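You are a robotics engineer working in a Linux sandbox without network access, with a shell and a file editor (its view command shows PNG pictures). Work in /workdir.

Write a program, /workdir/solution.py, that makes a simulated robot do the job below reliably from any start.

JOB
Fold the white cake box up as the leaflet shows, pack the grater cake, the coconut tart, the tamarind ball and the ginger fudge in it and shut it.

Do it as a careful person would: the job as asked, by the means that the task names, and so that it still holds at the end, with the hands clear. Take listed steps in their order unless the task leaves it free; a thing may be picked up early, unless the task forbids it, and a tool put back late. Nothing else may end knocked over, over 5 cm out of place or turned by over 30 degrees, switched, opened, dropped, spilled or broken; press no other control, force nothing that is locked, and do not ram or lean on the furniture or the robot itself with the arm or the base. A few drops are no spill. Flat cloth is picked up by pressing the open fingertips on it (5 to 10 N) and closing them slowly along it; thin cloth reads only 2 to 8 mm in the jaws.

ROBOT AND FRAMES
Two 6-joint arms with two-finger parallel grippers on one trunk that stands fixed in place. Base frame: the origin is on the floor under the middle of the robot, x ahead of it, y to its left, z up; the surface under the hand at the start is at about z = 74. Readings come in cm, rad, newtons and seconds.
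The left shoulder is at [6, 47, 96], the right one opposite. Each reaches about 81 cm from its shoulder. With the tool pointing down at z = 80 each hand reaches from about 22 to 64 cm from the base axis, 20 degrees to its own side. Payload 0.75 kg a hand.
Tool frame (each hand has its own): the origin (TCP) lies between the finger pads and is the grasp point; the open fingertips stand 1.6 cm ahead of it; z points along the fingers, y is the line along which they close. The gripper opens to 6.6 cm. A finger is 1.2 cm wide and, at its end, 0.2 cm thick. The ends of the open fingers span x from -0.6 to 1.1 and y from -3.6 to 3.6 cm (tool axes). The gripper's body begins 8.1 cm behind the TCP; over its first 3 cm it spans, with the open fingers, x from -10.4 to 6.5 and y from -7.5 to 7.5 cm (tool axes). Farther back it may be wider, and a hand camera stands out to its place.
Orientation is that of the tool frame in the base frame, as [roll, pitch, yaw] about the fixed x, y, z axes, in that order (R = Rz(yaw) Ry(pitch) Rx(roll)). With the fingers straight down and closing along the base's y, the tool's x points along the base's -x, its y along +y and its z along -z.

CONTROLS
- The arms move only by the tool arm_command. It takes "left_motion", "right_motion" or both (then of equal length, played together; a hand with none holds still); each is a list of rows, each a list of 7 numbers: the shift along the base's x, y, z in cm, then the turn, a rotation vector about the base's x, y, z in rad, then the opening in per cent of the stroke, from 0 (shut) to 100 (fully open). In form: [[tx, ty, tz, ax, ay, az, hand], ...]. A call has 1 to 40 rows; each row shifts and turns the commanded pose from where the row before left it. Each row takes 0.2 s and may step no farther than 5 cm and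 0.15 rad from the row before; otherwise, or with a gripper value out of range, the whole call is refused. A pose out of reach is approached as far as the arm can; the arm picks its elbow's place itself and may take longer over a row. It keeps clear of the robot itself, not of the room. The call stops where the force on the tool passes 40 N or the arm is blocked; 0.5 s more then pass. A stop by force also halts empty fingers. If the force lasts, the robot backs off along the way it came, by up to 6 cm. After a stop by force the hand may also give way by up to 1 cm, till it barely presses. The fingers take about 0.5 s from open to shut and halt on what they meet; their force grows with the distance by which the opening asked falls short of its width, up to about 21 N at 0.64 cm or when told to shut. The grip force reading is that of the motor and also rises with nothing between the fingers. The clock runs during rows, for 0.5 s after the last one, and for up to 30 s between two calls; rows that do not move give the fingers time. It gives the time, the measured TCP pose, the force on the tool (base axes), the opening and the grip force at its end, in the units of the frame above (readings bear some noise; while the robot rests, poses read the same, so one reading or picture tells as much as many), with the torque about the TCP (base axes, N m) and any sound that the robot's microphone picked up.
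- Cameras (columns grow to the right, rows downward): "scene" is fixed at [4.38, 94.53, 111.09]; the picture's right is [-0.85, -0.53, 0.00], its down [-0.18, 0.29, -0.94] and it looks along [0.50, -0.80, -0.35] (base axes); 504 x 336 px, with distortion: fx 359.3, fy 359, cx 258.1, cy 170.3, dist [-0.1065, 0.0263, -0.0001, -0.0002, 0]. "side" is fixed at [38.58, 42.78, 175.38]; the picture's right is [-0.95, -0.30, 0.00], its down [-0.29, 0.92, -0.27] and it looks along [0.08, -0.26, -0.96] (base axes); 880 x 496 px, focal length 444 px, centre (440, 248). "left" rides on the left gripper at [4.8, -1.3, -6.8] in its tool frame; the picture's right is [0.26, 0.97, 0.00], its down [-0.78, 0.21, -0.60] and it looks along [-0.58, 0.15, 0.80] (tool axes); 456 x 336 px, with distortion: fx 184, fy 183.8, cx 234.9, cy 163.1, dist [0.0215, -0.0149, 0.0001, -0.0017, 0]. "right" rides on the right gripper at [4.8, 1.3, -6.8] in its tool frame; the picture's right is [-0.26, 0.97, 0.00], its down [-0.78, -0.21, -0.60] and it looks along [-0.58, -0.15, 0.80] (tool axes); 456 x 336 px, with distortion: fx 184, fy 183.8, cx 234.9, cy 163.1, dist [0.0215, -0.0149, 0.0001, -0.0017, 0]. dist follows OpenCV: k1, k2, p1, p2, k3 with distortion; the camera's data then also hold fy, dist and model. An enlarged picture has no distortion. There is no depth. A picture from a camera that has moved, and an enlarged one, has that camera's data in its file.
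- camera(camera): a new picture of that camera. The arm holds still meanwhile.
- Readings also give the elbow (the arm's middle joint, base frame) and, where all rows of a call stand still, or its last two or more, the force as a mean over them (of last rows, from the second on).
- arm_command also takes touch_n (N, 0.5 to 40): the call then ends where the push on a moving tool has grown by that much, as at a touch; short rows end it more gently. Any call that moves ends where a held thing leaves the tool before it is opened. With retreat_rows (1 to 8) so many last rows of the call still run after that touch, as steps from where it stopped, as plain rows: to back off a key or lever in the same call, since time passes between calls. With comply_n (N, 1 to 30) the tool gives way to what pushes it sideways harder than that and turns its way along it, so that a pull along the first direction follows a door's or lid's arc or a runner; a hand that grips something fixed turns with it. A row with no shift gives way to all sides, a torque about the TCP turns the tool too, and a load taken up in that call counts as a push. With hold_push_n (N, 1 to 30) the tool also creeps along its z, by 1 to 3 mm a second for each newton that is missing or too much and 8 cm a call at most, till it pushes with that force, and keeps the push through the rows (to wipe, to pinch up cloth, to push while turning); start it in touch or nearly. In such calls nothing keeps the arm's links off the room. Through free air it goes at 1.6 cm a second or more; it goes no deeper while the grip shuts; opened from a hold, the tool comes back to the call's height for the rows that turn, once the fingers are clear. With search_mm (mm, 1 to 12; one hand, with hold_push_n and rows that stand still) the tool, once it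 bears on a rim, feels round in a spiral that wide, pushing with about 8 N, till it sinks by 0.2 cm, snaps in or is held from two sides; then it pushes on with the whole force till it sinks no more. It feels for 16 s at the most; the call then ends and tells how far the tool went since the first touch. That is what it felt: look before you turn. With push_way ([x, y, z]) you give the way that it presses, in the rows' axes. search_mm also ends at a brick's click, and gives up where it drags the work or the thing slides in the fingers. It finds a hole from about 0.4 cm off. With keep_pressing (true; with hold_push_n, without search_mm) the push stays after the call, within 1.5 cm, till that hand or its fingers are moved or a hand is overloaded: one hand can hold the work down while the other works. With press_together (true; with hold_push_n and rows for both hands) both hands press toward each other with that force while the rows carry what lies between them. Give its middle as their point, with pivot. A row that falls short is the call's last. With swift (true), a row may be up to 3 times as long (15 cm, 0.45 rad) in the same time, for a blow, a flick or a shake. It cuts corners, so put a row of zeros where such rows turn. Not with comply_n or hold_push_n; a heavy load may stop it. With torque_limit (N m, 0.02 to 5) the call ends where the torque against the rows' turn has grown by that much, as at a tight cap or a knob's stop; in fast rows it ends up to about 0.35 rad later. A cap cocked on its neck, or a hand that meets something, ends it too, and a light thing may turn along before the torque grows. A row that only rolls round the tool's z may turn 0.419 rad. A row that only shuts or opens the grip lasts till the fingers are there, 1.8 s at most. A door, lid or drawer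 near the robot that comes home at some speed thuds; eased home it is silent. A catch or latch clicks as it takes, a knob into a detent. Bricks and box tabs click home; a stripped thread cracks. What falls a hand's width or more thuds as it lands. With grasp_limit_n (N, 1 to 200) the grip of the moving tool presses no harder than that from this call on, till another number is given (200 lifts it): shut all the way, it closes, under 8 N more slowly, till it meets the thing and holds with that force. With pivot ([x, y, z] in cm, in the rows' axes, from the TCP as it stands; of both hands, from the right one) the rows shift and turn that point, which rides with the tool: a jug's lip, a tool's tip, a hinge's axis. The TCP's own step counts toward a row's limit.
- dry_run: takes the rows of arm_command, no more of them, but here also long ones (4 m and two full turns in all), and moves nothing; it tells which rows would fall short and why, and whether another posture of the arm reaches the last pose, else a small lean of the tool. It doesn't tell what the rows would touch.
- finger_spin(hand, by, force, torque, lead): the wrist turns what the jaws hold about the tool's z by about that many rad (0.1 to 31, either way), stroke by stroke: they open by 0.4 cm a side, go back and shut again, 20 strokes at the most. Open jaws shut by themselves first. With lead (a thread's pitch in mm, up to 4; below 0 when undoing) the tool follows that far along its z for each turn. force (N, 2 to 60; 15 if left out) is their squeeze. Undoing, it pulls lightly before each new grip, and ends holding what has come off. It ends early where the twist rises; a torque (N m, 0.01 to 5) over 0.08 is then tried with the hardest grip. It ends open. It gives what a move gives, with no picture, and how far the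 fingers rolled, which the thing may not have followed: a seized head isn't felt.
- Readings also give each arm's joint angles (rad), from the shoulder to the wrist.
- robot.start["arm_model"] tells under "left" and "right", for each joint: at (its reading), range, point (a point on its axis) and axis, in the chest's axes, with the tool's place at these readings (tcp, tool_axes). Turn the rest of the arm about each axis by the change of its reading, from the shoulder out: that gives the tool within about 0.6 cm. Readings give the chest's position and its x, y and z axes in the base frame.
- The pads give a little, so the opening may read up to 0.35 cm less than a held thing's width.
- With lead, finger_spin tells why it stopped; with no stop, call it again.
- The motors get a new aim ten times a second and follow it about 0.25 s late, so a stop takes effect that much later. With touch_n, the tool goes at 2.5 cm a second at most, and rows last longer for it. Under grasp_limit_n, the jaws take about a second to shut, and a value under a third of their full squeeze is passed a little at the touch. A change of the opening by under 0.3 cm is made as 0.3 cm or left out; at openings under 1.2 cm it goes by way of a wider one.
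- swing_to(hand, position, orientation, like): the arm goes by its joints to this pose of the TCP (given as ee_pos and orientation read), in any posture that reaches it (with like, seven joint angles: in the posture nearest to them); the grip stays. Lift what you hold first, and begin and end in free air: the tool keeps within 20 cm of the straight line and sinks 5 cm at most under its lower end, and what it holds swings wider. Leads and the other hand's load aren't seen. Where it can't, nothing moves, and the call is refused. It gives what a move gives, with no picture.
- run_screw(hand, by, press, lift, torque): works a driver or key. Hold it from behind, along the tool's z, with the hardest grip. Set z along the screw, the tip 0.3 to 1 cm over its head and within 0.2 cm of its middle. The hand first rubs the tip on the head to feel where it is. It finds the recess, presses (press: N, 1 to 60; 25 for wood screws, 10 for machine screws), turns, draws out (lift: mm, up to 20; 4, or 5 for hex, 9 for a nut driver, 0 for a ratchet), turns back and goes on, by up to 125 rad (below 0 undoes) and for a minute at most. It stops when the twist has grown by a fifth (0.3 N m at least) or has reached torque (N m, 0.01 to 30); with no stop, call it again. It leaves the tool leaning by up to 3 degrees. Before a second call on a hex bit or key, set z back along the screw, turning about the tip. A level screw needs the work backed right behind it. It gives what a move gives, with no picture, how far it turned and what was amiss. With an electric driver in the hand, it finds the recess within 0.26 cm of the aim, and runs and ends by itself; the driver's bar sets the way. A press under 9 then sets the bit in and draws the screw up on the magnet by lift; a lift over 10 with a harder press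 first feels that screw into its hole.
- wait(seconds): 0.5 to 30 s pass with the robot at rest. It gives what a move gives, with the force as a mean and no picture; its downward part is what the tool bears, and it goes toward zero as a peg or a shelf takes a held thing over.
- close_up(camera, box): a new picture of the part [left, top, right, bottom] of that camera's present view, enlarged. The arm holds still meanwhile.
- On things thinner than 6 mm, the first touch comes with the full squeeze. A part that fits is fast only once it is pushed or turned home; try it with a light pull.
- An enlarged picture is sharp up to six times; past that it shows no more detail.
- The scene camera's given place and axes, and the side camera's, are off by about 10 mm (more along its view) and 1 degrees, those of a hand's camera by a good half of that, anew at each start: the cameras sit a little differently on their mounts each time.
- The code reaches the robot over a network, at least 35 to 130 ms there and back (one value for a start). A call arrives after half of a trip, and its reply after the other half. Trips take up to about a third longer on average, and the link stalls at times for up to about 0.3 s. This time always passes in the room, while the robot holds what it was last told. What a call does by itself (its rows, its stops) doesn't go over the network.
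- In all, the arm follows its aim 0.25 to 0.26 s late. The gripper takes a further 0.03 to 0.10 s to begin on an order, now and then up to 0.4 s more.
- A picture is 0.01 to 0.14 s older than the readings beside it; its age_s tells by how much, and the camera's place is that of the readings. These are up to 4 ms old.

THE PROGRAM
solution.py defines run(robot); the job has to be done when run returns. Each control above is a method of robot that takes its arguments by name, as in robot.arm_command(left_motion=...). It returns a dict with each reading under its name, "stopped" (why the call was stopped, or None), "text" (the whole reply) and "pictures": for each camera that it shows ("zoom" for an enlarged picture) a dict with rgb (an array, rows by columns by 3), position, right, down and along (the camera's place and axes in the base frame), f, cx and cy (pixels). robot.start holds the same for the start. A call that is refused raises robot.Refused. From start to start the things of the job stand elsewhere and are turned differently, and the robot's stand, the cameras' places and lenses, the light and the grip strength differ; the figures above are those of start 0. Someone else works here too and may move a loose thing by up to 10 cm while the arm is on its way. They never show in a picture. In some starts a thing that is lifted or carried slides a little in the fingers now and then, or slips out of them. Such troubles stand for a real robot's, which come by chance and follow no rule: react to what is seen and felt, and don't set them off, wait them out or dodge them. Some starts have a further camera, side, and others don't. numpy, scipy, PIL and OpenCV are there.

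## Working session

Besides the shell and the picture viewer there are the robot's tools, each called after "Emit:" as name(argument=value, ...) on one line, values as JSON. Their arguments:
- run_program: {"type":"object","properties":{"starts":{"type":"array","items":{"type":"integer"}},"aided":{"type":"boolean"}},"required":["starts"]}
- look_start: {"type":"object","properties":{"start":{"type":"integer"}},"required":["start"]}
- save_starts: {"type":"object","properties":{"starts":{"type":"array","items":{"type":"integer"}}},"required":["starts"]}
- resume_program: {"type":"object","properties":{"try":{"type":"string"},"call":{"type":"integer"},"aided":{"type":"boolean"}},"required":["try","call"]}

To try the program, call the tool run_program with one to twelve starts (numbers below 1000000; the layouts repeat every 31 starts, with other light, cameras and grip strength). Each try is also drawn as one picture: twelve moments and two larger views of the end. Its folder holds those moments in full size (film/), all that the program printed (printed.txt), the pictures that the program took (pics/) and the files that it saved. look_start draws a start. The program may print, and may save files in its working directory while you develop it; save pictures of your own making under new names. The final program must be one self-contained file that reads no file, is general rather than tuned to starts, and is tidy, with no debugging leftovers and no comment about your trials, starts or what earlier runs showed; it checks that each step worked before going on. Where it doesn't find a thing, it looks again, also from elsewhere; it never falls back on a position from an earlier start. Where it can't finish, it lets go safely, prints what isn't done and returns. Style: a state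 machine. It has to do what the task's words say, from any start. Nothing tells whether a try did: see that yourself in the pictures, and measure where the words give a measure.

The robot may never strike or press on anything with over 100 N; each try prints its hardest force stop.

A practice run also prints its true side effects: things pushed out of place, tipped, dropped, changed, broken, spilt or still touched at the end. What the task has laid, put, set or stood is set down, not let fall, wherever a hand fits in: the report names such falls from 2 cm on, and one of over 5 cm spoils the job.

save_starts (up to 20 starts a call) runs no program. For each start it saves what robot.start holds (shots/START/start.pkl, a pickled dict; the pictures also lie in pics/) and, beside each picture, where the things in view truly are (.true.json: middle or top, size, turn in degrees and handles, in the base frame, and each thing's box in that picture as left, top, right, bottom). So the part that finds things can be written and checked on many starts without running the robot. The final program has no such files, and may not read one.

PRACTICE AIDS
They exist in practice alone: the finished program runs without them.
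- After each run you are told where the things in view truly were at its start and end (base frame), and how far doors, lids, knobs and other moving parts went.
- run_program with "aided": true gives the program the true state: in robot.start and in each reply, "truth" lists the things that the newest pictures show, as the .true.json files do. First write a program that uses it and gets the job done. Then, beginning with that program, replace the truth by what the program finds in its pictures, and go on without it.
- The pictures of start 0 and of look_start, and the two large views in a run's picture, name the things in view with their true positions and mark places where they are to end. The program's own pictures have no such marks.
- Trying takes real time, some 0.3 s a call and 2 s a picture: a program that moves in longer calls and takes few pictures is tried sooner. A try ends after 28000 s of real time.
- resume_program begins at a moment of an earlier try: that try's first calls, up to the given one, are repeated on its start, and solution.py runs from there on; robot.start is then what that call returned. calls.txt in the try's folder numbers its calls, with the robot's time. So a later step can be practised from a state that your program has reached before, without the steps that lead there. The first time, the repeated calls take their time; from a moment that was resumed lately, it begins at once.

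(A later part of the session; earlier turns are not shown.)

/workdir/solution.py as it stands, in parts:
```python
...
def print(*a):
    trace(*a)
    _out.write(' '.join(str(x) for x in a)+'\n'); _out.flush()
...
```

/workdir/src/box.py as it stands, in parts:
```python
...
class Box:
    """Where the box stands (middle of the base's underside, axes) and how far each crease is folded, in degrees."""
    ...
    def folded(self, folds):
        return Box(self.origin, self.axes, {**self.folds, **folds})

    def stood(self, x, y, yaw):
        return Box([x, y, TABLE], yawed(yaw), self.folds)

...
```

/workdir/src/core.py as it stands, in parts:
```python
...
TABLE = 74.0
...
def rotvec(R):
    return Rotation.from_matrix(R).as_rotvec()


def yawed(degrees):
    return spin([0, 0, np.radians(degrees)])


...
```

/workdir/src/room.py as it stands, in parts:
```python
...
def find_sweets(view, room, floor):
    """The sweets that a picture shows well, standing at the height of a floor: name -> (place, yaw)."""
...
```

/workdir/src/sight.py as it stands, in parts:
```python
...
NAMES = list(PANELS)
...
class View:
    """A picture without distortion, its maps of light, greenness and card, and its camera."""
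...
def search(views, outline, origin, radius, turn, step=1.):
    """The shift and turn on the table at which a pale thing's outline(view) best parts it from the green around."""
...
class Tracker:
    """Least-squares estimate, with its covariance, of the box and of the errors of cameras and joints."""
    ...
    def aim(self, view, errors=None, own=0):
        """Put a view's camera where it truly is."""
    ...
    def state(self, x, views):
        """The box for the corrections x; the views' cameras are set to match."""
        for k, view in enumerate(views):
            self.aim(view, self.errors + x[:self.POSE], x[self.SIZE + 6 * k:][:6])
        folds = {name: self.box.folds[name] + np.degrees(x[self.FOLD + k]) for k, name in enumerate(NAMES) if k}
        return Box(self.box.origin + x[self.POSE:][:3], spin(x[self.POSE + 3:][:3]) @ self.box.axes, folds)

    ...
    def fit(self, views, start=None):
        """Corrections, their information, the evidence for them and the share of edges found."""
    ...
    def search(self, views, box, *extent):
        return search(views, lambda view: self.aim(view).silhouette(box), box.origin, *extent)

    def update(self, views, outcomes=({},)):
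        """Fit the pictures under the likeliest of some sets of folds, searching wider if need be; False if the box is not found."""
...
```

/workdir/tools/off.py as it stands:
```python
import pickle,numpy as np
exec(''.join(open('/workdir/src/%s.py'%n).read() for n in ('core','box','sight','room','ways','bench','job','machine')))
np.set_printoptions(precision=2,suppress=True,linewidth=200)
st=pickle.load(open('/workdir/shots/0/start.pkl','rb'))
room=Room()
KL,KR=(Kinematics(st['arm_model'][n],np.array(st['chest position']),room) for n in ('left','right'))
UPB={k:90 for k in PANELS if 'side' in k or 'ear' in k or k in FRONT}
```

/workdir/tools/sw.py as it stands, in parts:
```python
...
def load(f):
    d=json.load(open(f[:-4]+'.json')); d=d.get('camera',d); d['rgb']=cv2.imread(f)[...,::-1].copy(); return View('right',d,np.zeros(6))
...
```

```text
truly, at the start (base frame, cm): white cake box middle [45.3, 21.4, 74.1], turned -8.0 degrees; grater cake middle [56.7, -7.9, 75.5], turned -102.0 degrees; white cake box inside top [45.3, 21.6, 74.3], turned -8.0 degrees; coconut tart middle [54.5, -15.6, 75.4], turned -106.0 degrees; tamarind ball middle [64.8, -10.2, 75.7], turned -106.0 degrees; ginger fudge middle [62.6, -17.9, 75.4], turned -26.0 degrees; cracked valve middle [37.0, -63.0, 75.0], turned -90.0 degrees; new valve middle [45.0, -72.0, 75.0], turned -90.0 degrees; white cake box left front ear middle [33.3, 11.7, 74.1], turned to -0.0 degrees (shut 90.0, open 0.0); white cake box left side middle [34.8, 22.9, 74.1], turned to 0.0 degrees (shut 90.0, open 0.0); pump piston middle [60.0, -80.0, 81.9], turned -90.0 degrees; pump head plate middle [38.0, -97.0, 74.6], turned -90.0 degrees; white cake box front wall middle [43.8, 10.4, 74.1], turned to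 -0.0 degrees (shut 90.0, open 0.0); white cake box wall top middle [43.4, 7.6, 74.1], turned to -0.0 degrees (shut 90.0, open 0.0); white cake box inner wall middle [43.0, 4.9, 74.1], turned to 0.0 degrees (shut 90.0, open 0.0); white cake box left back ear middle [36.3, 33.8, 74.1], turned to 0.0 degrees (shut 90.0, open 0.0)
truly, at the end (base frame, cm): white cake box middle [36.2, 12.5, 74.1], turned -13.0 degrees; grater cake middle [39.9, 14.1, 75.4], turned -103.0 degrees; white cake box inside top [36.2, 12.7, 74.3], turned -13.0 degrees; coconut tart middle [32.6, 10.1, 75.3], turned -77.0 degrees; tamarind ball middle [38.8, 9.2, 75.6], turned -77.0 degrees; ginger fudge middle [33.7, 15.6, 75.3], turned 78.0 degrees; white cake box left back ear middle [32.7, 21.8, 76.6], turned to 89.4 degrees (shut 90.0, open 0.0); white cake box back wall middle [38.1, 21.1, 76.6], turned to 87.6 degrees (shut 90.0, open 0.0); white cake box right back ear middle [43.3, 19.5, 76.6], turned to 89.4 degrees (shut 90.0, open 0.0); white cake box wall top middle [34.4, 4.4, 79.1], turned to 88.4 degrees (shut 90.0, open 0.0); white cake box right front ear middle [39.5, 3.2, 76.6], turned to 89.6 degrees (shut 90.0, open 0.0); white cake box front wall middle [34.3, 4.0, 76.6], turned to 89.4 degrees (shut 90.0, open 0.0); white cake box lid middle [36.3, 13.2, 78.7], turned to 94.7 degrees (shut 90.0, open 0.0); white cake box inner wall middle [34.5, 4.7, 76.7], turned to 90.8 degrees (shut 90.0, open 0.0); white cake box left lid wing middle [29.2, 14.6, 76.8], turned to 102.1 degrees (shut 90.0, open 0.0); white cake box lid flap middle [34.6, 5.2, 76.4], turned to 85.0 degrees (shut 90.0, open 0.0)
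truly, parts that move: white cake box left front ear turns from 90 (shut) to 0 (open) degrees: -0 at the start, -29.4 to 156.3 on the way, 89.6 at the end; white cake box left side turns from 90 (shut) to 0 (open) degrees: 0 at the start, 0 to 148.7 on the way, 89.9 at the end; white cake box front wall turns from 90 (shut) to 0 (open) degrees: -0 at the start, -2.1 to 90.6 on the way, 89.4 at the end; white cake box wall top turns from 90 (shut) to 0 (open) degrees: -0 at the start, -3.2 to 97.3 on the way, 88.4 at the end; white cake box inner wall turns from 90 (shut) to 0 (open) degrees: 0 at the start, -8.3 to 109.4 on the way, 90.8 at the end; white cake box left back ear turns from 90 (shut) to 0 (open) degrees: 0 at the start, -30 to 157.8 on the way, 89.4 at the end; white cake box right front ear turns from 90 (shut) to 0 (open) degrees: -0 at the start, -30.8 to 159.6 on the way, 89.6 at the end; white cake box back wall turns from 90 (shut) to 0 (open) degrees: -0 at the start, -2.7 to 90.5 on the way, 87.6 at the end

start 78: the program ran to its end; ended at 1029 s after 601 calls; force stops 0; side effects: none; picture: runs/195_start78/film.png
truly, at the start (base frame, cm): white cake box middle [51.6, 31.9, 74.1], turned -10.0 degrees; grater cake middle [50.5, -1.9, 75.5], turned 152.0 degrees; white cake box inside top [51.7, 32.1, 74.3], turned -10.0 degrees; coconut tart middle [43.7, 2.4, 75.4], turned 148.0 degrees; tamarind ball middle [46.0, -9.0, 75.7], turned 148.0 degrees; ginger fudge middle [39.2, -4.7, 75.4], turned -132.0 degrees; cracked valve middle [37.0, -58.0, 75.0], turned -90.0 degrees; new valve middle [45.0, -67.0, 75.0], turned -90.0 degrees; pump piston middle [60.0, -75.0, 81.9], turned -90.0 degrees; white cake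 box left front ear middle [39.2, 22.7, 74.1], turned to -0.0 degrees (shut 90.0, open 0.0); pump head plate middle [38.0, -92.0, 74.6], turned -90.0 degrees; white cake box left side middle [41.2, 33.8, 74.1], turned to 0.0 degrees (shut 90.0, open 0.0); white cake box wall top middle [49.2, 18.2, 74.1], turned to -0.0 degrees (shut 90.0, open 0.0); white cake box front wall middle [49.7, 20.9, 74.1], turned to -0.0 degrees (shut 90.0, open 0.0); white cake box inner wall middle [48.7, 15.5, 74.1], turned to 0.0 degrees (shut 90.0, open 0.0); white cake box left back ear middle [43.2, 44.7, 74.1], turned to 0.0 degrees (shut 90.0, open 0.0)
truly, at the end (base frame, cm): white cake box middle [37.2, 22.7, 74.1], turned -12.0 degrees; grater cake middle [41.1, 24.9, 75.4], turned 169.0 degrees; white cake box inside top [37.2, 22.8, 74.3], turned -12.0 degrees; coconut tart middle [33.8, 20.5, 75.3], turned 176.0 degrees; tamarind ball middle [40.1, 19.4, 75.6], turned 175.0 degrees; ginger fudge middle [34.7, 26.0, 75.3], turned -101.0 degrees; white cake box left back ear middle [33.6, 31.9, 76.6], turned to 89.6 degrees (shut 90.0, open 0.0); white cake box back wall middle [39.0, 31.2, 76.6], turned to 87.6 degrees (shut 90.0, open 0.0); white cake box lid middle [37.3, 23.3, 78.7], turned to 94.7 degrees (shut 90.0, open 0.0); white cake box left lid wing middle [30.1, 24.6, 76.8], turned to 102.1 degrees (shut 90.0, open 0.0); white cake box right back ear middle [44.2, 29.7, 76.6], turned to 89.5 degrees (shut 90.0, open 0.0); white cake box left side middle [29.2, 24.3, 76.6], turned to 89.6 degrees (shut 90.0, open 0.0); white cake box right lid wing middle [44.4, 21.6, 76.8], turned to 102.3 degrees (shut 90.0, open 0.0); cooling tray middle [44.2, -2.3, 74.6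], turned 148.0 degrees; white cake box right side middle [45.2, 21.0, 76.6], turned to 89.6 degrees (shut 90.0, open 0.0); white cake box wall top middle [35.5, 14.5, 79.1], turned to 84.9 degrees (shut 90.0, open 0.0)
truly, parts that move: white cake box left front ear turns from 90 (shut) to 0 (open) degrees: -0 at the start, -27.9 to 159.2 on the way, 89.6 at the end; white cake box left side turns from 90 (shut) to 0 (open) degrees: 0 at the start, 0 to 148.3 on the way, 89.6 at the end; white cake box wall top turns from 90 (shut) to 0 (open) degrees: -0 at the start, -3.9 to 97.4 on the way, 84.9 at the end; white cake box front wall turns from 90 (shut) to 0 (open) degrees: -0 at the start, -3.9 to 90.8 on the way, 89.4 at the end; white cake box inner wall turns from 90 (shut) to 0 (open) degrees: 0 at the start, -10.1 to 109.1 on the way, 94.2 at the end; white cake box left back ear turns from 90 (shut) to 0 (open) degrees: 0 at the start, -28.3 to 157.8 on the way, 89.6 at the end; white cake box right front ear turns from 90 (shut) to 0 (open) degrees: -0 at the start, -20.8 to 159.4 on the way, 89.6 at the end; white cake box right side turns from 90 (shut) to 0 (open) degrees: 0 at the start, 0 to 145.4 on the way, 89.6 at the end

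start 79: the program ran to its end; ended at 1016 s after 596 calls; force stops 0; side effects: none; picture: runs/195_start79/film.png
truly, at the start (base frame, cm): white cake box middle [39.9, 36.6, 74.1], turned -8.0 degrees; grater cake middle [58.3, 1.3, 75.5], turned 156.0 degrees; white cake box inside top [39.9, 36.8, 74.3], turned -8.0 degrees; coconut tart middle [51.2, 5.1, 75.4], turned 152.0 degrees; tamarind ball middle [54.3, -6.1, 75.7], turned 152.0 degrees; ginger fudge middle [47.3, -2.3, 75.4], turned -128.0 degrees; white cake box front wall middle [38.4, 25.6, 74.1], turned to -0.0 degrees (shut 90.0, open 0.0); white cake box wall top middle [38.0, 22.8, 74.1], turned to -0.0 degrees (shut 90.0, open 0.0); white cake box inner wall middle [37.6, 20.1, 74.1], turned to 0.0 degrees (shut 90.0, open 0.0); white cake box right front ear middle [48.9, 24.1, 74.1], turned to -0.0 degrees (shut 90.0, open 0.0); white cake box right side middle [50.4, 35.2, 74.1], turned to 0.0 degrees (shut 90.0, open 0.0); white cake box left front ear middle [27.9, 26.9, 74.1], turned to -0.0 degrees (shut 90.0, open 0.0); cooling tray middle [52.8, -0.5, 74.6], turned 152.0 degrees; white cake box left side middle [29.4, 38.1, 74.1], turned to 0.0 degrees (shut 90.0, open 0.0); white cake box back wall middle [41.4, 47.7, 74.1], turned to -0.0 degrees (shut 90.0, open 0.0); white cake box right back ear middle [51.9, 46.2, 74.1], turned to 0.0 degrees (shut 90.0, open 0.0)
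truly, at the end (base frame, cm): white cake box middle [36.1, 13.1, 74.1], turned -11.0 degrees; grater cake middle [39.5, 14.7, 75.4], turned 169.0 degrees; white cake box inside top [36.1, 13.3, 74.3], turned -11.0 degrees; coconut tart middle [32.3, 10.2, 75.3], turned 179.0 degrees; tamarind ball middle [38.5, 8.8, 75.6], turned 179.0 degrees; ginger fudge middle [33.4, 16.3, 75.3], turned -102.0 degrees; white cake box left back ear middle [32.4, 22.4, 76.6], turned to 89.4 degrees (shut 90.0, open 0.0); white cake box back wall middle [37.8, 21.7, 76.6], turned to 87.6 degrees (shut 90.0, open 0.0); white cake box wall top middle [34.4, 5.0, 79.1], turned to 88.7 degrees (shut 90.0, open 0.0); white cake box right back ear middle [43.0, 20.3, 76.6], turned to 89.4 degrees (shut 90.0, open 0.0); white cake box right front ear middle [39.6, 4.0, 76.6], turned to 89.6 degrees (shut 90.0, open 0.0); white cake box front wall middle [34.4, 4.6, 76.6], turned to 89.4 degrees (shut 90.0, open 0.0); white cake box lid middle [36.2, 13.8, 78.7], turned to 94.7 degrees (shut 90.0, open 0.0); white cake box inner wall middle [34.5, 5.3, 76.6], turned to 90.5 degrees (shut 90.0, open 0.0); white cake box left lid wing middle [29.0, 15.0, 76.8], turned to 101.9 degrees (shut 90.0, open 0.0); white cake box lid flap middle [34.6, 5.8, 76.4], turned to 85.0 degrees (shut 90.0, open 0.0)
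truly, parts that move: white cake box front wall turns from 90 (shut) to 0 (open) degrees: -0 at the start, -5.5 to 90.7 on the way, 89.4 at the end; white cake box wall top turns from 90 (shut) to 0 (open) degrees: -0 at the start, -3.5 to 97.4 on the way, 88.7 at the end; white cake box inner wall turns from 90 (shut) to 0 (open) degrees: 0 at the start, -9.1 to 109.2 on the way, 90.5 at the end; white cake box right front ear turns from 90 (shut) to 0 (open) degrees: -0 at the start, -27.4 to 158.7 on the way, 89.6 at the end; white cake box right side turns from 90 (shut) to 0 (open) degrees: 0 at the start, 0 to 147.7 on the way, 89.7 at the end; white cake box left front ear turns from 90 (shut) to 0 (open) degrees: -0 at the start, -25.8 to 158.5 on the way, 89.6 at the end; white cake box left side turns from 90 (shut) to 0 (open) degrees: 0 at the start, 0 to 147.2 on the way, 89.7 at the end; white cake box back wall turns from 90 (shut) to 0 (open) degrees: -0 at the start, -2.7 to 90.5 on the way, 87.6 at the end
```

```bash
cd /workdir; python3 tools/rep.py 12; for r in $(ls -d runs/* | tail -12); do head -1 $r/out.txt | tr -d '\n'; done
```

```text
195_start41 sv tray pl pl pl 88:lid=16/17 tf 146:Sr=89/88 174:Sl=89/88 203:El=87/86 221:Er=88/88 soft c 273:FEr=89/87 301:FEl=91/87 331:lf=49/46 356:roll=90/90 seat c 408:Wr=101/100 c 455:Wl=104/103 490:flap=62/61 back c p p p p 616:chk c 637:shut=92/94 tray [The box is folded, packed and shut.]
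195_start52 sv tray pl pl 68:lid=18/17 tf 117:Sr=88/88 141:Sl=89/88 165:El=87/86 180:Er=89/88 soft c 223:FEr=91/87 248:FEl=88/87 273:lf=47/46 295:roll=90/90 seat c 337:Wr=104/103 c 377:Wl=104/102 406:flap=62/61 back c p p p p 523:chk c 541:shut=94/94 tray [The box is folded, packed and shut.]
195_start63 sv tray pl pl 68:lid=18/17 tf 120:Sr=87/87 144:Sl=45/1 [raise_side left side: the box is not where it was] find_again tf 181:Sl=88/88 205:El=88/86 221:Er=89/88 soft c 267:FEr=89/87 293:FEl=88/87 320:lf=49/46 342:roll=89/90 seat c 386:Wr=104/103 c 427:Wl=37/36 c 468:Wl=105/103 499:flap=59/61 back c seek p p p p 617:chk c 636:shut=92/94 tray [The box is folded, packed and shut.]
195_start64 sv tray pl pl 69:lid=17/17 tf 121:Sr=86/86 145:Sl=90/90 169:El=86/87 185:Er=88/88 soft c 229:FEr=87/87 255:FEl=88/86 281:lf=48/47 303:roll=89/90 seat c 345:Wr=104/103 c 385:Wl=104/103 414:flap=55/60 back c p p p p 531:chk c 549:shut=94/94 tray [The box is folded, packed and shut.]
195_start69 sv tray pl pl 77:lid=18/17 tf 133:Sr=88/87 161:Sl=89/88 188:El=88/87 204:Er=89/88 soft c 254:FEr=89/88 285:FEl=90/88 313:lf=50/46 338:roll=90/90 seat c 392:Wr=104/103 c 438:Wl=105/103 470:flap=58/57 back c p p p p 599:chk c 621:shut=90/94 tray [The box is folded, packed and shut.]
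195_start70 sv tray [move_tray: the tray was not found] pl 59:lid=17/17 tf 109:Sr=87/87 133:Sl=89/88 157:El=87/86 173:Er=89/88 soft c 218:FEr=86/86 244:FEl=89/88 269:lf=46/46 291:roll=90/90 seat c 334:Wr=104/103 c 378:Wl=105/103 407:flap=63/60 back c p [pack grater cake: the grater cake is not where it was] seek p p p p 538:chk p 562:chk p [pack grater cake: the right hand did not get through] p 599:chk p 625:chk c p [Gave up at pack: the sweets are not all packed, the lid is not shut.]
195_start71 sv tray pl 56:lid=18/17 tf 107:Sr=86/86 132:Sl=89/88 156:El=87/86 171:Er=89/88 soft c 214:FEr=90/87 240:FEl=88/86 265:lf=48/47 287:roll=90/90 seat c 329:Wr=104/103 c 370:Wl=105/103 399:flap=62/61 back c p p p p 517:chk c 536:shut=94/95 tray [The box is folded, packed and shut.]
195_start74 sv tray pl pl 76:lid=16/17 tf 130:Sr=85/86 158:Sr 180:Sl=91/91 207:El=87/86 223:Er=88/87 soft c 273:FEr=87/86 302:FEl=89/87 331:lf=49/46 355:roll=89/90 seat c 404:Wr=104/103 c 449:Wl=105/103 481:flap=57/61 back c p p [pack ginger fudge: the ginger fudge has been moved] p p p 620:chk c 641:shut=95/95 tray [The box is folded, packed and shut.]
195_start75 sv tray pl pl 77:lid=16/17 tf 135:Sr=88/88 164:Sl=91/90 191:El=87/86 207:Er=89/88 soft c 258:FEr=90/87 288:FEl=89/87 316:lf=48/47 341:roll=89/90 seat c 390:Wr=104/103 c 434:Wl=105/103 466:flap=59/62 back c p p p p 594:chk c 616:shut=94/93 tray [The box is folded, packed and shut.]
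195_start77 sv tray pl 58:lid=16/17 tf 110:Sr=89/89 136:Sl=89/88 160:El=87/87 175:Er=88/88 soft c 218:FEr=93/88 244:FEl=92/86 270:lf=48/46 292:roll=89/90 seat c 335:Wr=104/103 c 376:Wl=104/102 405:flap=109/59 back c p p p p 525:chk c 544:shut=93/95 tray [The box is folded, packed and shut.]
195_start78 sv tray pl 59:lid=16/17 tf 110:Sr=86/86 134:Sl=89/88 158:El=87/87 173:Er=88/87 soft c 218:FEr=88/87 243:FEl=89/88 271:lf=48/46 293:roll=89/90 seat c 336:Wr=104/103 c 377:Wl=105/103 407:flap=68/63 back c p p p p 528:chk c 548:shut=95/95 tray [The box is folded, packed and shut.]
195_start79 sv tray pl pl 67:lid=17/17 tf 116:Sr=87/88 140:Sl=88/87 164:El=86/87 179:Er=88/87 soft c 223:FEr=88/87 249:FEl=89/87 274:lf=48/46 295:roll=89/90 seat c 336:Wr=104/103 c 377:Wl=105/103 405:flap=57/58 back c p p p p 523:chk c 541:shut=94/94 tray [The box is folded, packed and shut.]
 cams ['scene', 'side'] cams ['scene'] cams ['scene'] cams ['scene'] cams ['scene', 'side'] cams ['scene'] cams ['scene'] cams ['scene', 'side'] cams ['scene', 'side'] cams ['scene'] cams ['scene'] cams ['scene']
```

```bash
cd /workdir && f=runs/195_start70/out.txt; sed -n '/ survey/,/ place_blank/p' $f | head -16 | cut -c1-150; echo ...; awk '/ pack grater/{c=1} c' $f | grep -vE "^ +r \[|^ +[0-9]+ 0\.[0-9]+ " | cut -c1-150 | head -70
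```

```text
14 survey t33
      see 17 tart [ 4.3 -0.2] 0 fudge [ 4.9 -0.9] 5 ball [ 6.2 -0.4] 0
      tray [ 30. -26.] [47.7 -3.7] 22 true ([46.4, -2.8], -157.0)
18 move_tray t40
      see 21 tart [2.  0.2] 0 ball [4.4 0. ] 0 fudge [ 3.  -0.6] 13
      tray [ 30. -26.] [47.4 -2.5] 25 true ([46.4, -2.8], -157.0)
      r [46, 20, 1] m0.32
      see 31 tart [ 3.4 -1.1] 0 fudge [ 3.9 -1.5] 0 ball [ 4.7 -1. ] 0 cake [ 4.2 -0.3] 0
move_tray: the tray was not found
   36 0.97 0.1s (42.1 30.5 4) d[ 0.6 -0.1  0. ] 0
36 place_blank t63
...
455 pack grater cake t753
      see 458 ball [1.2 0.3] 0
pack grater cake: the grater cake is not where it was
463 seek grater cake t768
      see 466 ball [ 2.8 -0.1] 0 cake [2.9 0.3] -2 tart [2.1 0.2] 0 fudge [ 2.3 -0.1] 0
466 pack grater cake t771
      see 469 cake [1.9 0.6] -8 ball [1.  0.3] 0
      see 473 cake [1.3 0.6] -4 ball [1.2 0.1] 0
      width 3.70
484 pack ginger fudge t796
      see 487 tart [0.4 0.2] 0 fudge [0.4 0.9] 0 ball [0.5 0. ] 0
      see 491 fudge [0.6 0.1] 0 ball [0.6 0.1] 0
      width 2.98
502 pack coconut tart t823
      see 505 ball [1.2 0.3] 0 tart [1.  0.5] 0
      see 508 tart [0.8 0.4] 0
      width 4.49
519 pack tamarind ball t846
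      see 523 ball [ 0.9 -0.5] 0
      see 527 ball [ 0.8 -0.2] 0
      width 3.19
538 check_packing t876
      see 541 tart [2.5 0.6] 0 fudge [ 1.7 -0.1] 9 cake [ 2.6 -0.3] -7 ball [ 2.5 -0.4] 0
544 pack grater cake t881
      see 547 tart [ 1.1 -0.2] 0 cake [ 0.8 -0.3] -3 ball [ 0.8 -0.3] 0
      see 551 fudge [1.2 0.8] 3 cake [ 0.9 -0.2] 1 ball [ 0.8 -0.1] 0
      width 3.72
562 check_packing t906
      see 565 tart [2.2 0.3] 0 fudge [1.5 0. ] 10 cake [ 2.4 -0. ] -9 ball [ 1.9 -0.2] 0
568 pack grater cake t911
  ! 570 right an: row 14 (row 14: the arm is stretched; short by 1.3 cm and 0.105 rad)
  ! 572 right an: row 3 (row 3: the arm is stretched; short by 0.4 cm and 0.0 rad)
  ! 574 right an: row 3 (row 3: the arm is stretched; short by 0.3 cm and 0.0 rad)
pack grater cake: the right hand did not get through
579 pack grater cake t928
  ! 581 right an: row 19 (row 19: the arm is stretched; short by 1.4 cm and 0.105 rad)
      see 584 tart [ 0.7 -0.1] 0 ball [ 0.7 -0.2] 0 cake [ 0.8 -0.1] -1
      see 588 tart [1.2 0.5] 0 cake [ 0.8 -0. ] -1 ball [ 0.6 -0. ] 0
      width 3.70
599 check_packing t956
      see 602 fudge [ 1.4 -0.1] -4 tart [1.8 0.1] 0 cake [ 2.3 -0. ] -7 ball [ 1.7 -0.1] 0
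605 pack grater cake t960
  ! 607 right an: row 12 (row 12: the arm is stretched; short by 0.7 cm and 0.052 rad)
      see 610 tart [0.8 0.1] 0 ball [ 0.7 -0.1] 0 cake [ 0.8 -0.1] -1
      see 614 tart [1.2 0.5] 0 cake [ 0.8 -0. ] 1 ball [0.6 0. ] 0
      width 3.61
625 check_packing t987
      see 628 fudge [ 1.3 -0.1] 2 cake [ 2. -0.] -6 ball [ 1.6 -0.1] 0
      see 631 fudge [ 1.5 -0.1] 2 ball [ 1.8 -0.1] 0
      see 634 cake [ 3.4 -0.2] -4 fudge [2.1 0.5] 10 tart [2.9 0.2] 0 ball [3.  0.3] 0
637 carry t999
      l [3, 0, 0] m0.32
651 pack grater cake t1018
Gave up at pack: the sweets are not all packed, the lid is not shut.
END 655
```

```bash
cd /workdir && python3 - <<'E'
import pickle,zlib,base64,sys,numpy as np,glob,re
np.set_printoptions(precision=1,suppress=True,linewidth=200)
sys.path.insert(0,'.')
import solution as s
for r in sorted(glob.glob('runs/195*')):
    S=pickle.load(open(r+'/states.pkl','rb')); st=pickle.loads(zlib.decompress(base64.b64decode(S[max(S)]))); e=st['errors']
    out=open(r+'/out.txt').read(); 
    g=lambda t:np.array([[float(a),float(b)] for a,b in re.findall(r'\[ *(-?[\d.]+) +(-?[\d.]+) *\]',t)]).mean(0)
    first=g(re.search(r'see .*',out)[0]); chk=g(re.search(r'check_packing.*\n.*(see .*)',out)[1])
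    print(r[14:],'J',np.degrees(e[30:36]),'M',e[18:21],np.degrees(e[21:24]),'first',first,'chk',chk)
E
sed -n '/ learn_right/,/ lift_lid/p' runs/195_start70/out.txt | cut -c1-120; sed -n '/^class View/,/def project/p' src/sight.py
```

```text
41 J [-0.14  0.05 -0.3   0.86  0.5  -2.36] M [-0.06 -0.08  0.75] [-0.12  0.31  0.01] first [0.38 0.1 ] chk [-0.35  0.5 ]
52 J [-0.02 -0.19 -0.01  1.53 -1.57 -0.57] M [ 0.08 -0.3   0.17] [0.24 0.24 0.13] first [0.33 0.75] chk [-0.03  0.75]
63 J [-1.17 -0.5   0.23  2.36  3.56  2.51] M [ 0.32 -0.19 -0.99] [0.21 0.11 0.14] first [0.82 0.38] chk [ 0.1 -0.2]
64 J [ 0.12 -0.12 -0.37  2.21 -1.55  1.7 ] M [-0.1   0.11 -0.38] [-0.26  0.06  0.13] first [0.1  0.85] chk [-0.22  1.  ]
69 J [ 1.29  0.28 -0.44 -2.79 -0.44  0.61] M [0.34 0.08 0.34] [-0.11 -0.11 -0.07] first [0.53 0.15] chk [-0.15  0.47]
70 J [-0.52  0.31 -0.21  1.87 -2.39  0.71] M [0.34 0.17 1.2 ] [ 0.14 -0.16  0.25] first [ 5.13 -0.5 ] chk [ 2.33 -0.05]
71 J [ 0.83  0.41 -0.14 -2.95  0.54 -1.07] M [-0.47  0.06  0.23] [-0.61  0.01 -0.01] first [-0.3  -0.05] chk [ 0.6  -0.35]
74 J [-0.35  0.1   0.1  -0.32  0.15  1.44] M [-0.49 -0.09  0.06] [0.41 0.06 0.26] first [1.93 0.72] chk [ 0.85 -0.3 ]
75 J [ 0.64 -0.13  0.1  -1.35 -0.7  -3.65] M [ 0.02  0.43 -0.49] [-0.15  0.33 -0.08] first [0.23 1.13] chk [-0.05  0.42]
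77 J [-0.11 -0.24  0.18  2.33 -1.47 -2.54] M [0.33 0.16 0.45] [ 0.2  -0.32 -0.49] first [ 1.73 -1.92] chk [0.53 0.22]
78 J [-1.73 -0.04  0.    3.22  2.47  3.31] M [-0.04 -0.33  0.65] [-0.05  0.05  0.26] first [1.75 1.65] chk [ 0.3  -0.27]
79 J [-1.01 -0.01  0.3  -0.07  0.77 -0.31] M [-0.09 -0.59  0.26] [0.21 0.74 0.48] first [1.57 0.35] chk [ 1.08 -0.6 ]
47 learn_right t75
59 lift_lid t103
class View:
    """A picture without distortion, its maps of light, greenness and card, and its camera."""

    def __init__(self, name, picture, joints=None, loaded=False):
        self.name, self.joints, rgb = name, joints, np.asarray(picture['rgb'], np.uint8)
        self.slack = (.05, .0005) if joints is None else (.4, .02) if loaded else (.1, .004)
        self.size = np.array(rgb.shape[1::-1])
        self.f, self.centre = np.array([picture['f'], picture.get('fy', picture['f'])]), np.array([picture['cx'], picture['cy']])
        self.given = np.array([picture[k] for k in ('right', 'down', 'along')]).T, np.array(picture['position'], float)
        self.axes, self.eye = self.given
        if 'dist' in picture:
            K = np.r_[np.c_[np.diag(self.f), self.centre], [[0, 0, 1]]]
            rgb = cv2.undistort(rgb, K, np.array(picture['dist'], float))
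        rgb = cv2.GaussianBlur(rgb.astype(np.float32), (0, 0), .7) + 4
        least = rgb.min(2)
        white = np.median(rgb[(least >= np.percentile(least, 94)) & (least <= np.percentile(least, 98))], axis=0)
        self.colour = np.log(rgb / white)
        light, green = self.colour.mean(2), self.colour[..., 1] - self.colour[..., 0]
        dark = cv2.morphologyEx(np.uint8(self.colour.max(2) < -1.15), cv2.MORPH_OPEN, np.ones((4, 4)))
        self.known = 1 - cv2.dilate(dark, np.ones((5, 5))).astype(np.float32)
        self.card = np.clip((.2 - green) / .1, 0, 1) * np.clip((light + 1.4) / .4, 0, 1)
        self.maps = np.dstack([light, green, self.card, self.known]).astype(np.float32)
        self.contrast = ((2 * self.card - 1) * self.known).astype(np.float32)

    def project(self, points):
```

```bash
cd /workdir && cat tools/pv.py | head -30; ls runs/195_start70/pics | grep right.png | head -12 | tr '\n' ' '; cat runs/195_start70/pics/$(ls runs/195_start70/pics | grep right.json | sed -n 3p) | head -c 900
```

```text
exec(open('/workdir/tools/off.py').read())
import sys,glob
for a in sys.argv[1:]:
    r,n=a.split(':'); L=[l for l in pickle.load(open(glob.glob('/workdir/runs/%s*/looks.pkl'%r)[0],'rb')) if l['n']<=int(n)][-1]
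    views=[]
    for name,p,j,sl in L['views']:
        v=View(name,{**p,'rgb':cv2.imdecode(p['rgb'],1)},j); v.slack=sl; v.rgb=cv2.imdecode(p['rgb'],1); views.append(v)
    t=Tracker({'left':KL,'right':KR}); t.box=Box(*L['box']); t.errors=L['errors'].copy(); t.P=L['P'].copy()
    s,sh,x,H=t.fit(views); b=t.state(x,views); print(a,'%.2f'%sh,[(v.name,v.evidence(b).round().astype(int).tolist()) for v in views],{k:round(b.folds[k]) for k in ('back wall','lid','lid flap')},x[36:42].round(2))
    ims=[]
    for v in views:
        im=np.ascontiguousarray(np.uint8(np.clip(np.exp(v.colour)*200,0,255))[...,::-1]); e=v.edges(b,2)
        if e:
            like=(e.like*[.6,1,1,1,.6]).max(1)
            for p,k,l in zip(e.pixels,e.known[:,2],like): cv2.circle(im,tuple(p.astype(int)),2,(255,0,0) if not k else (0,255,0) if l>.25 else (0,0,255),-1)
        ims.append(cv2.resize(im,(400,300)))
    cv2.imwrite('/workdir/view/a.png',np.hstack(ims))
000_right.png 022_right.png 026_right.png 038_right.png 060_right.png 063_right.png 065_right.png 068_right.png 070_right.png 077_right.png 087_right.png 121_right.png {"position": [40.01, -8.54, 87.67], "right": [-0.5281, 0.8408, 0.1186], "down": [0.589, 0.2621, 0.7645], "along": [0.6117, 0.4737, -0.6337], "f": 184.0, "cx": 234.9, "cy": 163.1, "fy": 183.8, "dist": [0.0215, -0.0149, 0.0001, -0.0017, 0], "model": "radial", "age_s": 0.03}
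```

```bash
cd /workdir && cat tools/off.py | head -20; cat > tools/ar.py <<'E'
exec(open('/workdir/tools/off.py').read())
import sys,glob
np.set_printoptions(precision=1,suppress=True,linewidth=200)
r,hand=sys.argv[1:3]
for L in pickle.load(open(glob.glob('/workdir/runs/%s*/looks.pkl'%r)[0],'rb'))[eval('slice(%s)'%sys.argv[3]) if len(sys.argv)>3 else slice(None)]:
    T=L['T'].get('box')
    for name,p,j,sl in L['views']:
        if name!=hand or not T or abs(T['centre'][2]-74.1)>.15: continue
        v=View(name,{**p,'rgb':cv2.imdecode(p['rgb'],1)},j); v.slack=(.3,.06)
        t=Tracker({'left':KL,'right':KR}); b=Box(*L['box']).stood(*T['centre'][:2],T['yaw']).folded({k:L['T'][k]['now'] for k in NAMES[1:] if k in L['T'] and L['T'][k].get('now') is not None})
        t.box=b; t.errors=np.zeros(36); t.P=np.diag([1e-8]*36+[.01,.01,1e-4,1e-6,1e-6,1e-4]+[1e-3]*(t.SIZE-42))
        best=None
        for e in (np.zeros(36),L['errors']):
            t.errors=e.copy(); s,sh,x,H=t.fit([v])
            if best is None or s>best[0]: t.state(x,[v]); best=s,sh,rotvec(v.given[0].T@v.axes),v.given[0].T@(v.eye-v.given[1])
        t.aim(v,L['errors']); m=rotvec(v.given[0].T@v.axes)
        if best[1]>.5 and best[0]>15: print(L['n'],'sc%d'%best[0],'q',j,'true',np.degrees(best[2]),best[3],'model',np.degrees(m),v.given[0].T@(v.eye-v.given[1]),'L' if sl[0]>.3 else '')
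E
python3 tools/ar.py 195_start70 right 2>&1 | cut -c1-170 | head -50
```

```text
import pickle,numpy as np
exec(''.join(open('/workdir/src/%s.py'%n).read() for n in ('core','box','sight','room','ways','bench','job','machine')))
np.set_printoptions(precision=2,suppress=True,linewidth=200)
st=pickle.load(open('/workdir/shots/0/start.pkl','rb'))
room=Room()
KL,KR=(Kinematics(st['arm_model'][n],np.array(st['chest position']),room) for n in ('left','right'))
UPB={k:90 for k in PANELS if 'side' in k or 'ear' in k or k in FRONT}
61 sc30 q [ 1.   0.8  1.1  0.   0.7 -0.1] true [0.  0.4 3.5] [0.4 0.7 1.5] model [-2.2 -1.2  3.2] [0.3 0.8 1.7] 
106 sc30 q [0.8 0.9 1.2 0.9 0.7 0.1] true [-1.3  0.2  3. ] [0.8 1.  1.7] model [-2.4 -0.5  3.5] [0.7 1.  1.7] L
130 sc37 q [0.8 0.9 1.2 0.9 0.7 0.1] true [-1.  -0.1  2.8] [0.8 0.9 1.4] model [-2.4 -0.4  3.5] [0.7 1.1 1.7] L
154 sc30 q [0.8 0.9 1.2 0.9 0.7 0.1] true [-2.8  0.4  1.2] [0.8 1.  1.6] model [-2.3 -0.4  3.5] [0.7 1.1 1.6] L
158 sc27 q [0.8 0.9 1.2 0.9 0.7 0.1] true [-1.3  0.2  3.2] [0.7 1.  1.6] model [-2.3 -0.4  3.5] [0.7 1.  1.6] L
170 sc31 q [0.8 0.9 1.2 0.9 0.7 0.1] true [-1.2  0.4  2.8] [0.7 1.  1.6] model [-2.3 -0.4  3.5] [0.7 1.  1.6] L
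174 sc31 q [0.8 0.9 1.2 0.9 0.7 0.1] true [-1.2  0.3  2.8] [0.7 0.9 1.5] model [-2.3 -0.4  3.5] [0.7 1.  1.6] L
220 sc22 q [1.1 0.7 1.4 0.2 0.6 2.7] true [ 2.5 -3.8  2. ] [1.  0.  0.6] model [ 2.  -1.5  2.6] [ 1.2 -0.2  0.7] 
246 sc20 q [0.9 0.8 1.2 0.5 0.6 2.4] true [ 2.4 -2.4  1.2] [1.2 0.1 0.9] model [ 2.1 -0.9  3.1] [1.4 0.  0.8] 
278 sc29 q [0.9 0.6 1.7 0.9 0.4 0.3] true [-0.8 -0.4  3.8] [0.7 0.8 1.6] model [-2.  -0.4  3.7] [1.  0.9 1.7] 
437 sc18 q [ 1.1  0.8  1.2 -0.   0.7 -0. ] true [-1.2  0.3  2.7] [0.6 0.4 1.6] model [-2.  -0.6  3.3] [0.4 0.5 1.6] 
452 sc30 q [ 0.8  0.2  1.6 -0.   1.4  0.8] true [1.2 1.6 3.3] [ 0. -0.  0.] model [-0.1  0.8  3.5] [1.2 0.6 1.3] 
512 sc22 q [ 1.1  0.8  1.   0.   1.2 -0.3] true [-1.2  1.   3. ] [0.5 0.3 1.5] model [-2.2 -0.3  2.9] [0.4 0.5 1.7] 
531 sc23 q [1.  0.8 1.  0.1 1.1 2.7] true [ 2.  -0.6  0.6] [-0.2 -0.2  0.4] model [ 2.1 -1.9  1.8] [ 0.9 -0.3  0.7] 
541 sc85 q [ 1.3  0.6  1.1 -0.2  1.1  2.1] true [ 3.2 -2.   1.6] [ 0.8 -0.2  0.9] model [ 2.1 -0.7  2.5] [ 1.  -0.2  0.9] 
555 sc44 q [1.  0.9 0.9 0.2 1.  2.7] true [ 2.  -3.5  1.2] [ 0.7 -0.   1. ] model [ 2.4 -2.   1.8] [ 0.9 -0.2  0.8] 
565 sc87 q [ 1.3  0.6  1.1 -0.2  1.1  2. ] true [ 3.3 -1.9  2. ] [ 0.8 -0.2  0.9] model [ 2.3 -0.8  2.5] [ 1.  -0.1  1. ] 
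592 sc47 q [1.  0.9 0.8 0.2 1.  2.7] true [ 2.7 -1.8  1. ] [0.2 0.2 0.8] model [ 2.5 -2.   1.8] [ 0.9 -0.2  0.8] 
602 sc84 q [ 1.3  0.6  1.1 -0.2  1.1  2. ] true [ 3.3 -0.7  1.5] [ 0.2 -0.1  0.7] model [ 2.5 -0.8  2.4] [ 1.  -0.2  1. ] 
618 sc45 q [1.  0.9 0.8 0.2 1.  2.6] true [ 2.6 -1.9  1.6] [0.2 0.2 0.8] model [ 2.7 -2.1  1.8] [ 0.9 -0.2  0.8] 
634 sc69 q [ 1.4  0.9  0.6 -0.4  1.6  2.1] true [ 3.  -1.8  0.7] [ 0.6 -0.4  0.9] model [ 2.8 -0.7  1.4] [ 0.8 -0.3  1. ] 
639 sc20 q [0.8 0.2 1.6 0.  1.4 0.8] true [-2.7  0.   5.1] [1.1 0.5 1.5] model [0.5 1.1 3.3] [1.2 0.5 1.4] 
648 sc39 q [0.8 0.2 1.6 0.  1.4 0.8] true [2.7 1.3 2.4] [1.1 0.3 1.5] model [0.5 1.1 3.3] [1.2 0.5 1.4] 
```

```bash
cd /workdir && cat > tools/ck.py <<'E'
exec(open('/workdir/tools/off.py').read())
import sys,glob,re,zlib,base64
np.set_printoptions(precision=1,suppress=True,linewidth=200)
for r in sorted(glob.glob('/workdir/runs/%s*'%sys.argv[1])):
    ns=[int(x) for x in re.findall(r'(\d+) check_packing',open(r+'/out.txt').read())]
    if not ns: continue
    L=[l for l in pickle.load(open(r+'/looks.pkl','rb')) if l['n']>ns[0]][0]; o=[]
    for slack in ((.1,.004),(.4,.02)):
        views=[View(name,{**p,'rgb':cv2.imdecode(p['rgb'],1)},j) for name,p,j,sl in L['views'] if name!='left']
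        if views[-1].name!='right': o.append('no right'); continue
        views[-1].slack=slack
        t=Tracker({'left':KL,'right':KR}); t.box=Box(*L['box']); t.errors=L['errors'].copy(); t.P=L['P'].copy(); t.update(views)
        f=find_sweets(views[-1],room,TABLE+.35); T=L['T']; B=T['box']
        d=np.array([((p-t.box.origin)@t.box.axes-(np.array(T[k]['centre'])-B['centre'])@yawed(B['yaw']))[:2] for k,(p,y) in f.items() if k in T])
        o.append('%.2f %d %s %s'%(t.share,len(f),d.mean(0),np.abs(d).max().round(1)))
    print(r[14:],*o,sep=' | ')
E
python3 tools/ck.py 195
```

```text
195_start41 | 0.86 4 [-0.2  0.5] 0.6 | 0.86 4 [-0.2  0.5] 0.6
195_start52 | 0.92 4 [-0.2  0.5] 0.8 | 0.92 4 [-0.2  0.5] 0.8
195_start63 | 0.84 3 [0.8 0.1] 1.1 | 0.84 3 [0.7 0. ] 1.1
195_start64 | 0.87 4 [-0.3  0.4] 0.5 | 0.87 4 [-0.3  0.3] 0.5
195_start69 | 0.89 3 [-0.1  0.4] 0.6 | 0.89 3 [-0.1  0.3] 0.6
195_start70 | 0.83 3 [0.9 0.1] 1.2 | 0.84 3 [0.8 0. ] 1.1
195_start71 | 0.89 3 [0.8 0. ] 1.0 | 0.90 3 [0.8 0. ] 1.0
195_start74 | 0.79 4 [0.7 0.1] 1.0 | 0.79 4 [0.7 0.1] 1.0
195_start75 | 0.84 4 [-0.3  0.4] 0.6 | 0.85 4 [-0.2  0.4] 0.5
195_start77 | 0.76 4 [0.6 0.2] 1.0 | 0.76 4 [0.6 0.2] 0.9
195_start78 | 0.92 3 [0.7 0.1] 1.0 | 0.92 3 [0.7 0.1] 1.0
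195_start79 | 0.89 4 [0.7 0.1] 1.1 | 0.90 4 [0.7 0.1] 1.1
```

```bash
cd /workdir && f=runs/195_start63/trace.txt; awk '/^144 raise_side/{c=1} /^181 raise_side/{c=0} c' $f | cut -c1-150 | head -34; awk '/^427 raise_wing/{c=1} /^468 raise/{c=0} c' $f | cut -c1-150 | head -32
```

```text
144 raise_side left side t215
145 9r r w0.24 (-3.5 -12.9 10.8) F -1 -1 -6
148 0.40 0.5s (40.3 22.4 10) d[-1.1 -0.9 -0.4] 2 inner=21/20 Rside=87/77
raise_side left side: the box is not where it was
149 6r l w5.45 (3.9 -1.2 12.0) (9.3 -1.8 11.7) F 1 0 -6
150 14r l w6.59 (-4.3 11.7 22.9) (-3.1 18.2 23.2) F 8 -5 0
152 0.42 2.5s (40.3 22.4 10) d[-1.2 -1.  -0.7] 2 Lside=45/1 Rside=87/71
152 find_again t225
153 3r l w6.59 (-4.3 11.5 22.4) (-3.1 18.0 22.4) F 8 -6 2
154 6r r w3.04 (-3.8 -17.3 13.9) (-3.7 -15.0 15.9) F 12 10 -3
155 10r r w6.59 (-11.9 -41.9 21.5) (-10.8 -35.4 21.5) F 10 8 0
156 17r l w6.59 (2.3 -7.5 30.1) (-3.9 -5.2 29.7) F -7 11 -6
159 0.73 0.6s (41.3 22.6 8) d[-0.4 -0.  -0. ] -1 top=9/4 inner=22/16
159 take_front t238
160 14r l w0.00 (-0.5 24.7 10.7) F 1 0 5
162 0.78 1.1s (41.3 22.4 8) d[-0.4 -0.2 -0. ] -1 top=9/? inner=22/?
163 2r l w0.00 (-0.0 24.6 10.0) F 0 1 4
l [1, 0, 1] m0.51
164 3r l w0.00 (-0.1 24.5 4.4) F 2 1 5
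165 20rP l w0.00 (-0.1 24.6 0.3) F -1 1 10
167 0.73 0.8s (41.3 22.4 8) d[-0.4 -0.2  0. ] -1 lid=5/4
168 10r r w6.59 (-4.8 -19.0 3.6) (-4.7 -13.9 7.8) F -6 -4 4
171 0.72 1.1s (41.3 22.5 8) d[-0.4 -0.1  0. ] -1 top=11/4 inner=20/16
172 2r r w6.59 (-3.5 -18.8 5.3) (-3.5 -13.7 9.5) F -4 -3 -4
173 2r r w6.59 (-4.0 -18.9 4.7) (-4.1 -13.9 9.0) F 11 10 -4
r [0, 0] m0.24
174 2r r w6.59 (-3.9 -19.1 0.7) (-4.0 -14.0 5.0) F -5 -5 3
175 2r r w6.59 (-4.3 -16.7 0.5) (-4.2 -11.6 4.6) F -11 -12 3
176 2r r w6.59 (-3.9 -16.2 0.9) (-3.9 -11.1 5.1) F -8 -7 3
177 8r r w0.32 (-4.3 -15.4 2.3) F 13 15 -1
178 5r l w0.00 (0.1 24.4 10.0) F 1 0 -7
181 0.94 1.0s (41.7 21.6 8) d[-0.4 -0.1  0. ] -0 fwall=4/6 top=11/11 inner=18/26
427 raise_wing left lid wing t704
428 7r l w6.59 (-3.2 14.1 15.1) (3.4 14.1 15.2) F -10 3 -1
429 12r r w0.00 (-0.2 -2.6 5.9) F -2 -11 3
432 0.78 0.6s (37.5 10.0 -19) d[-0.4 -0.   0.1] -1
433 2r r w0.00 (0.1 -1.5 7.6) F -1 -2 -5
r [61, 28, 1] m0.28
434 4r r w0.00 (0.0 -2.2 1.6) F 1 4 3
435 8rP r w0.00 (0.1 -2.0 0.8) F -2 -11 14
436 9r l w6.59 (-15.0 23.4 6.4) (-9.1 23.2 9.3) F 0 -2 5
439 0.79 0.6s (37.5 10.1 -19) d[-0.5 -0.1  0. ] -1
440 2r l w6.59 (-14.5 23.5 5.9) (-8.6 23.2 8.8) F -7 2 4
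l [24, 10, 10, 0] m0.25
441 3r l w6.59 (-12.5 23.9 0.4) (-6.5 23.6 3.2) F -6 0 4
442 2r l w6.59 (-11.4 24.0 0.4) (-5.4 23.7 3.2) F -4 -1 4
443 12r l w0.77 (-9.2 24.0 3.1) F 5 -1 -7
444 10r l w0.43 (-7.3 24.3 3.1) F -8 5 5
445 6rP l w0.48 (-6.0 24.1 3.4) F -4 5 12
446 14r l w6.24 (-9.1 23.4 2.8) (-3.3 23.4 0.4) F -12 1 5
447 5rP l w6.23 (-9.1 23.5 2.7) (-3.3 23.4 0.3) F -11 1 13
448 9rP l w3.50 (-5.5 24.1 2.6) (-2.6 24.1 0.6) F -20 1 15
449 10rP l w3.23 (-5.1 24.2 2.4) (-2.4 24.2 0.7) F 0 2 15
450 11rP l w2.80 (-4.9 24.5 1.2) (-2.1 24.4 0.7) F -2 5 15
452 12r l w4.12 (-8.7 23.0 8.9) (-4.6 23.1 8.8) F 1 0 -7
455 0.79 2.6s (38.7 9.7 -31) d[-0.5 -0.2  0. ] -1 Lwing=37/36
455 carry t754
456 13r r w6.59 (13.1 -28.1 19.8) (9.7 -22.4 19.7) F 3 13 -1
457 8r l w3.51 (-10.1 3.2 9.0) (-6.6 3.2 9.0) F -9 3 0
460 0.84 0.2s (38.4 9.5 -31) d[-0.5 -0.2  0. ] -1
461 2r l w3.51 (-10.0 3.0 9.1) (-6.5 3.0 9.1) F -10 4 1
l [3, 0, 0] m0.56
462 4r l w3.51 (-10.2 3.1 2.7) (-6.7 3.1 2.7) F 2 -1 4
463 2r l w3.51 (-9.7 2.9 2.8) (-6.2 2.9 2.8) F -10 2 2
```

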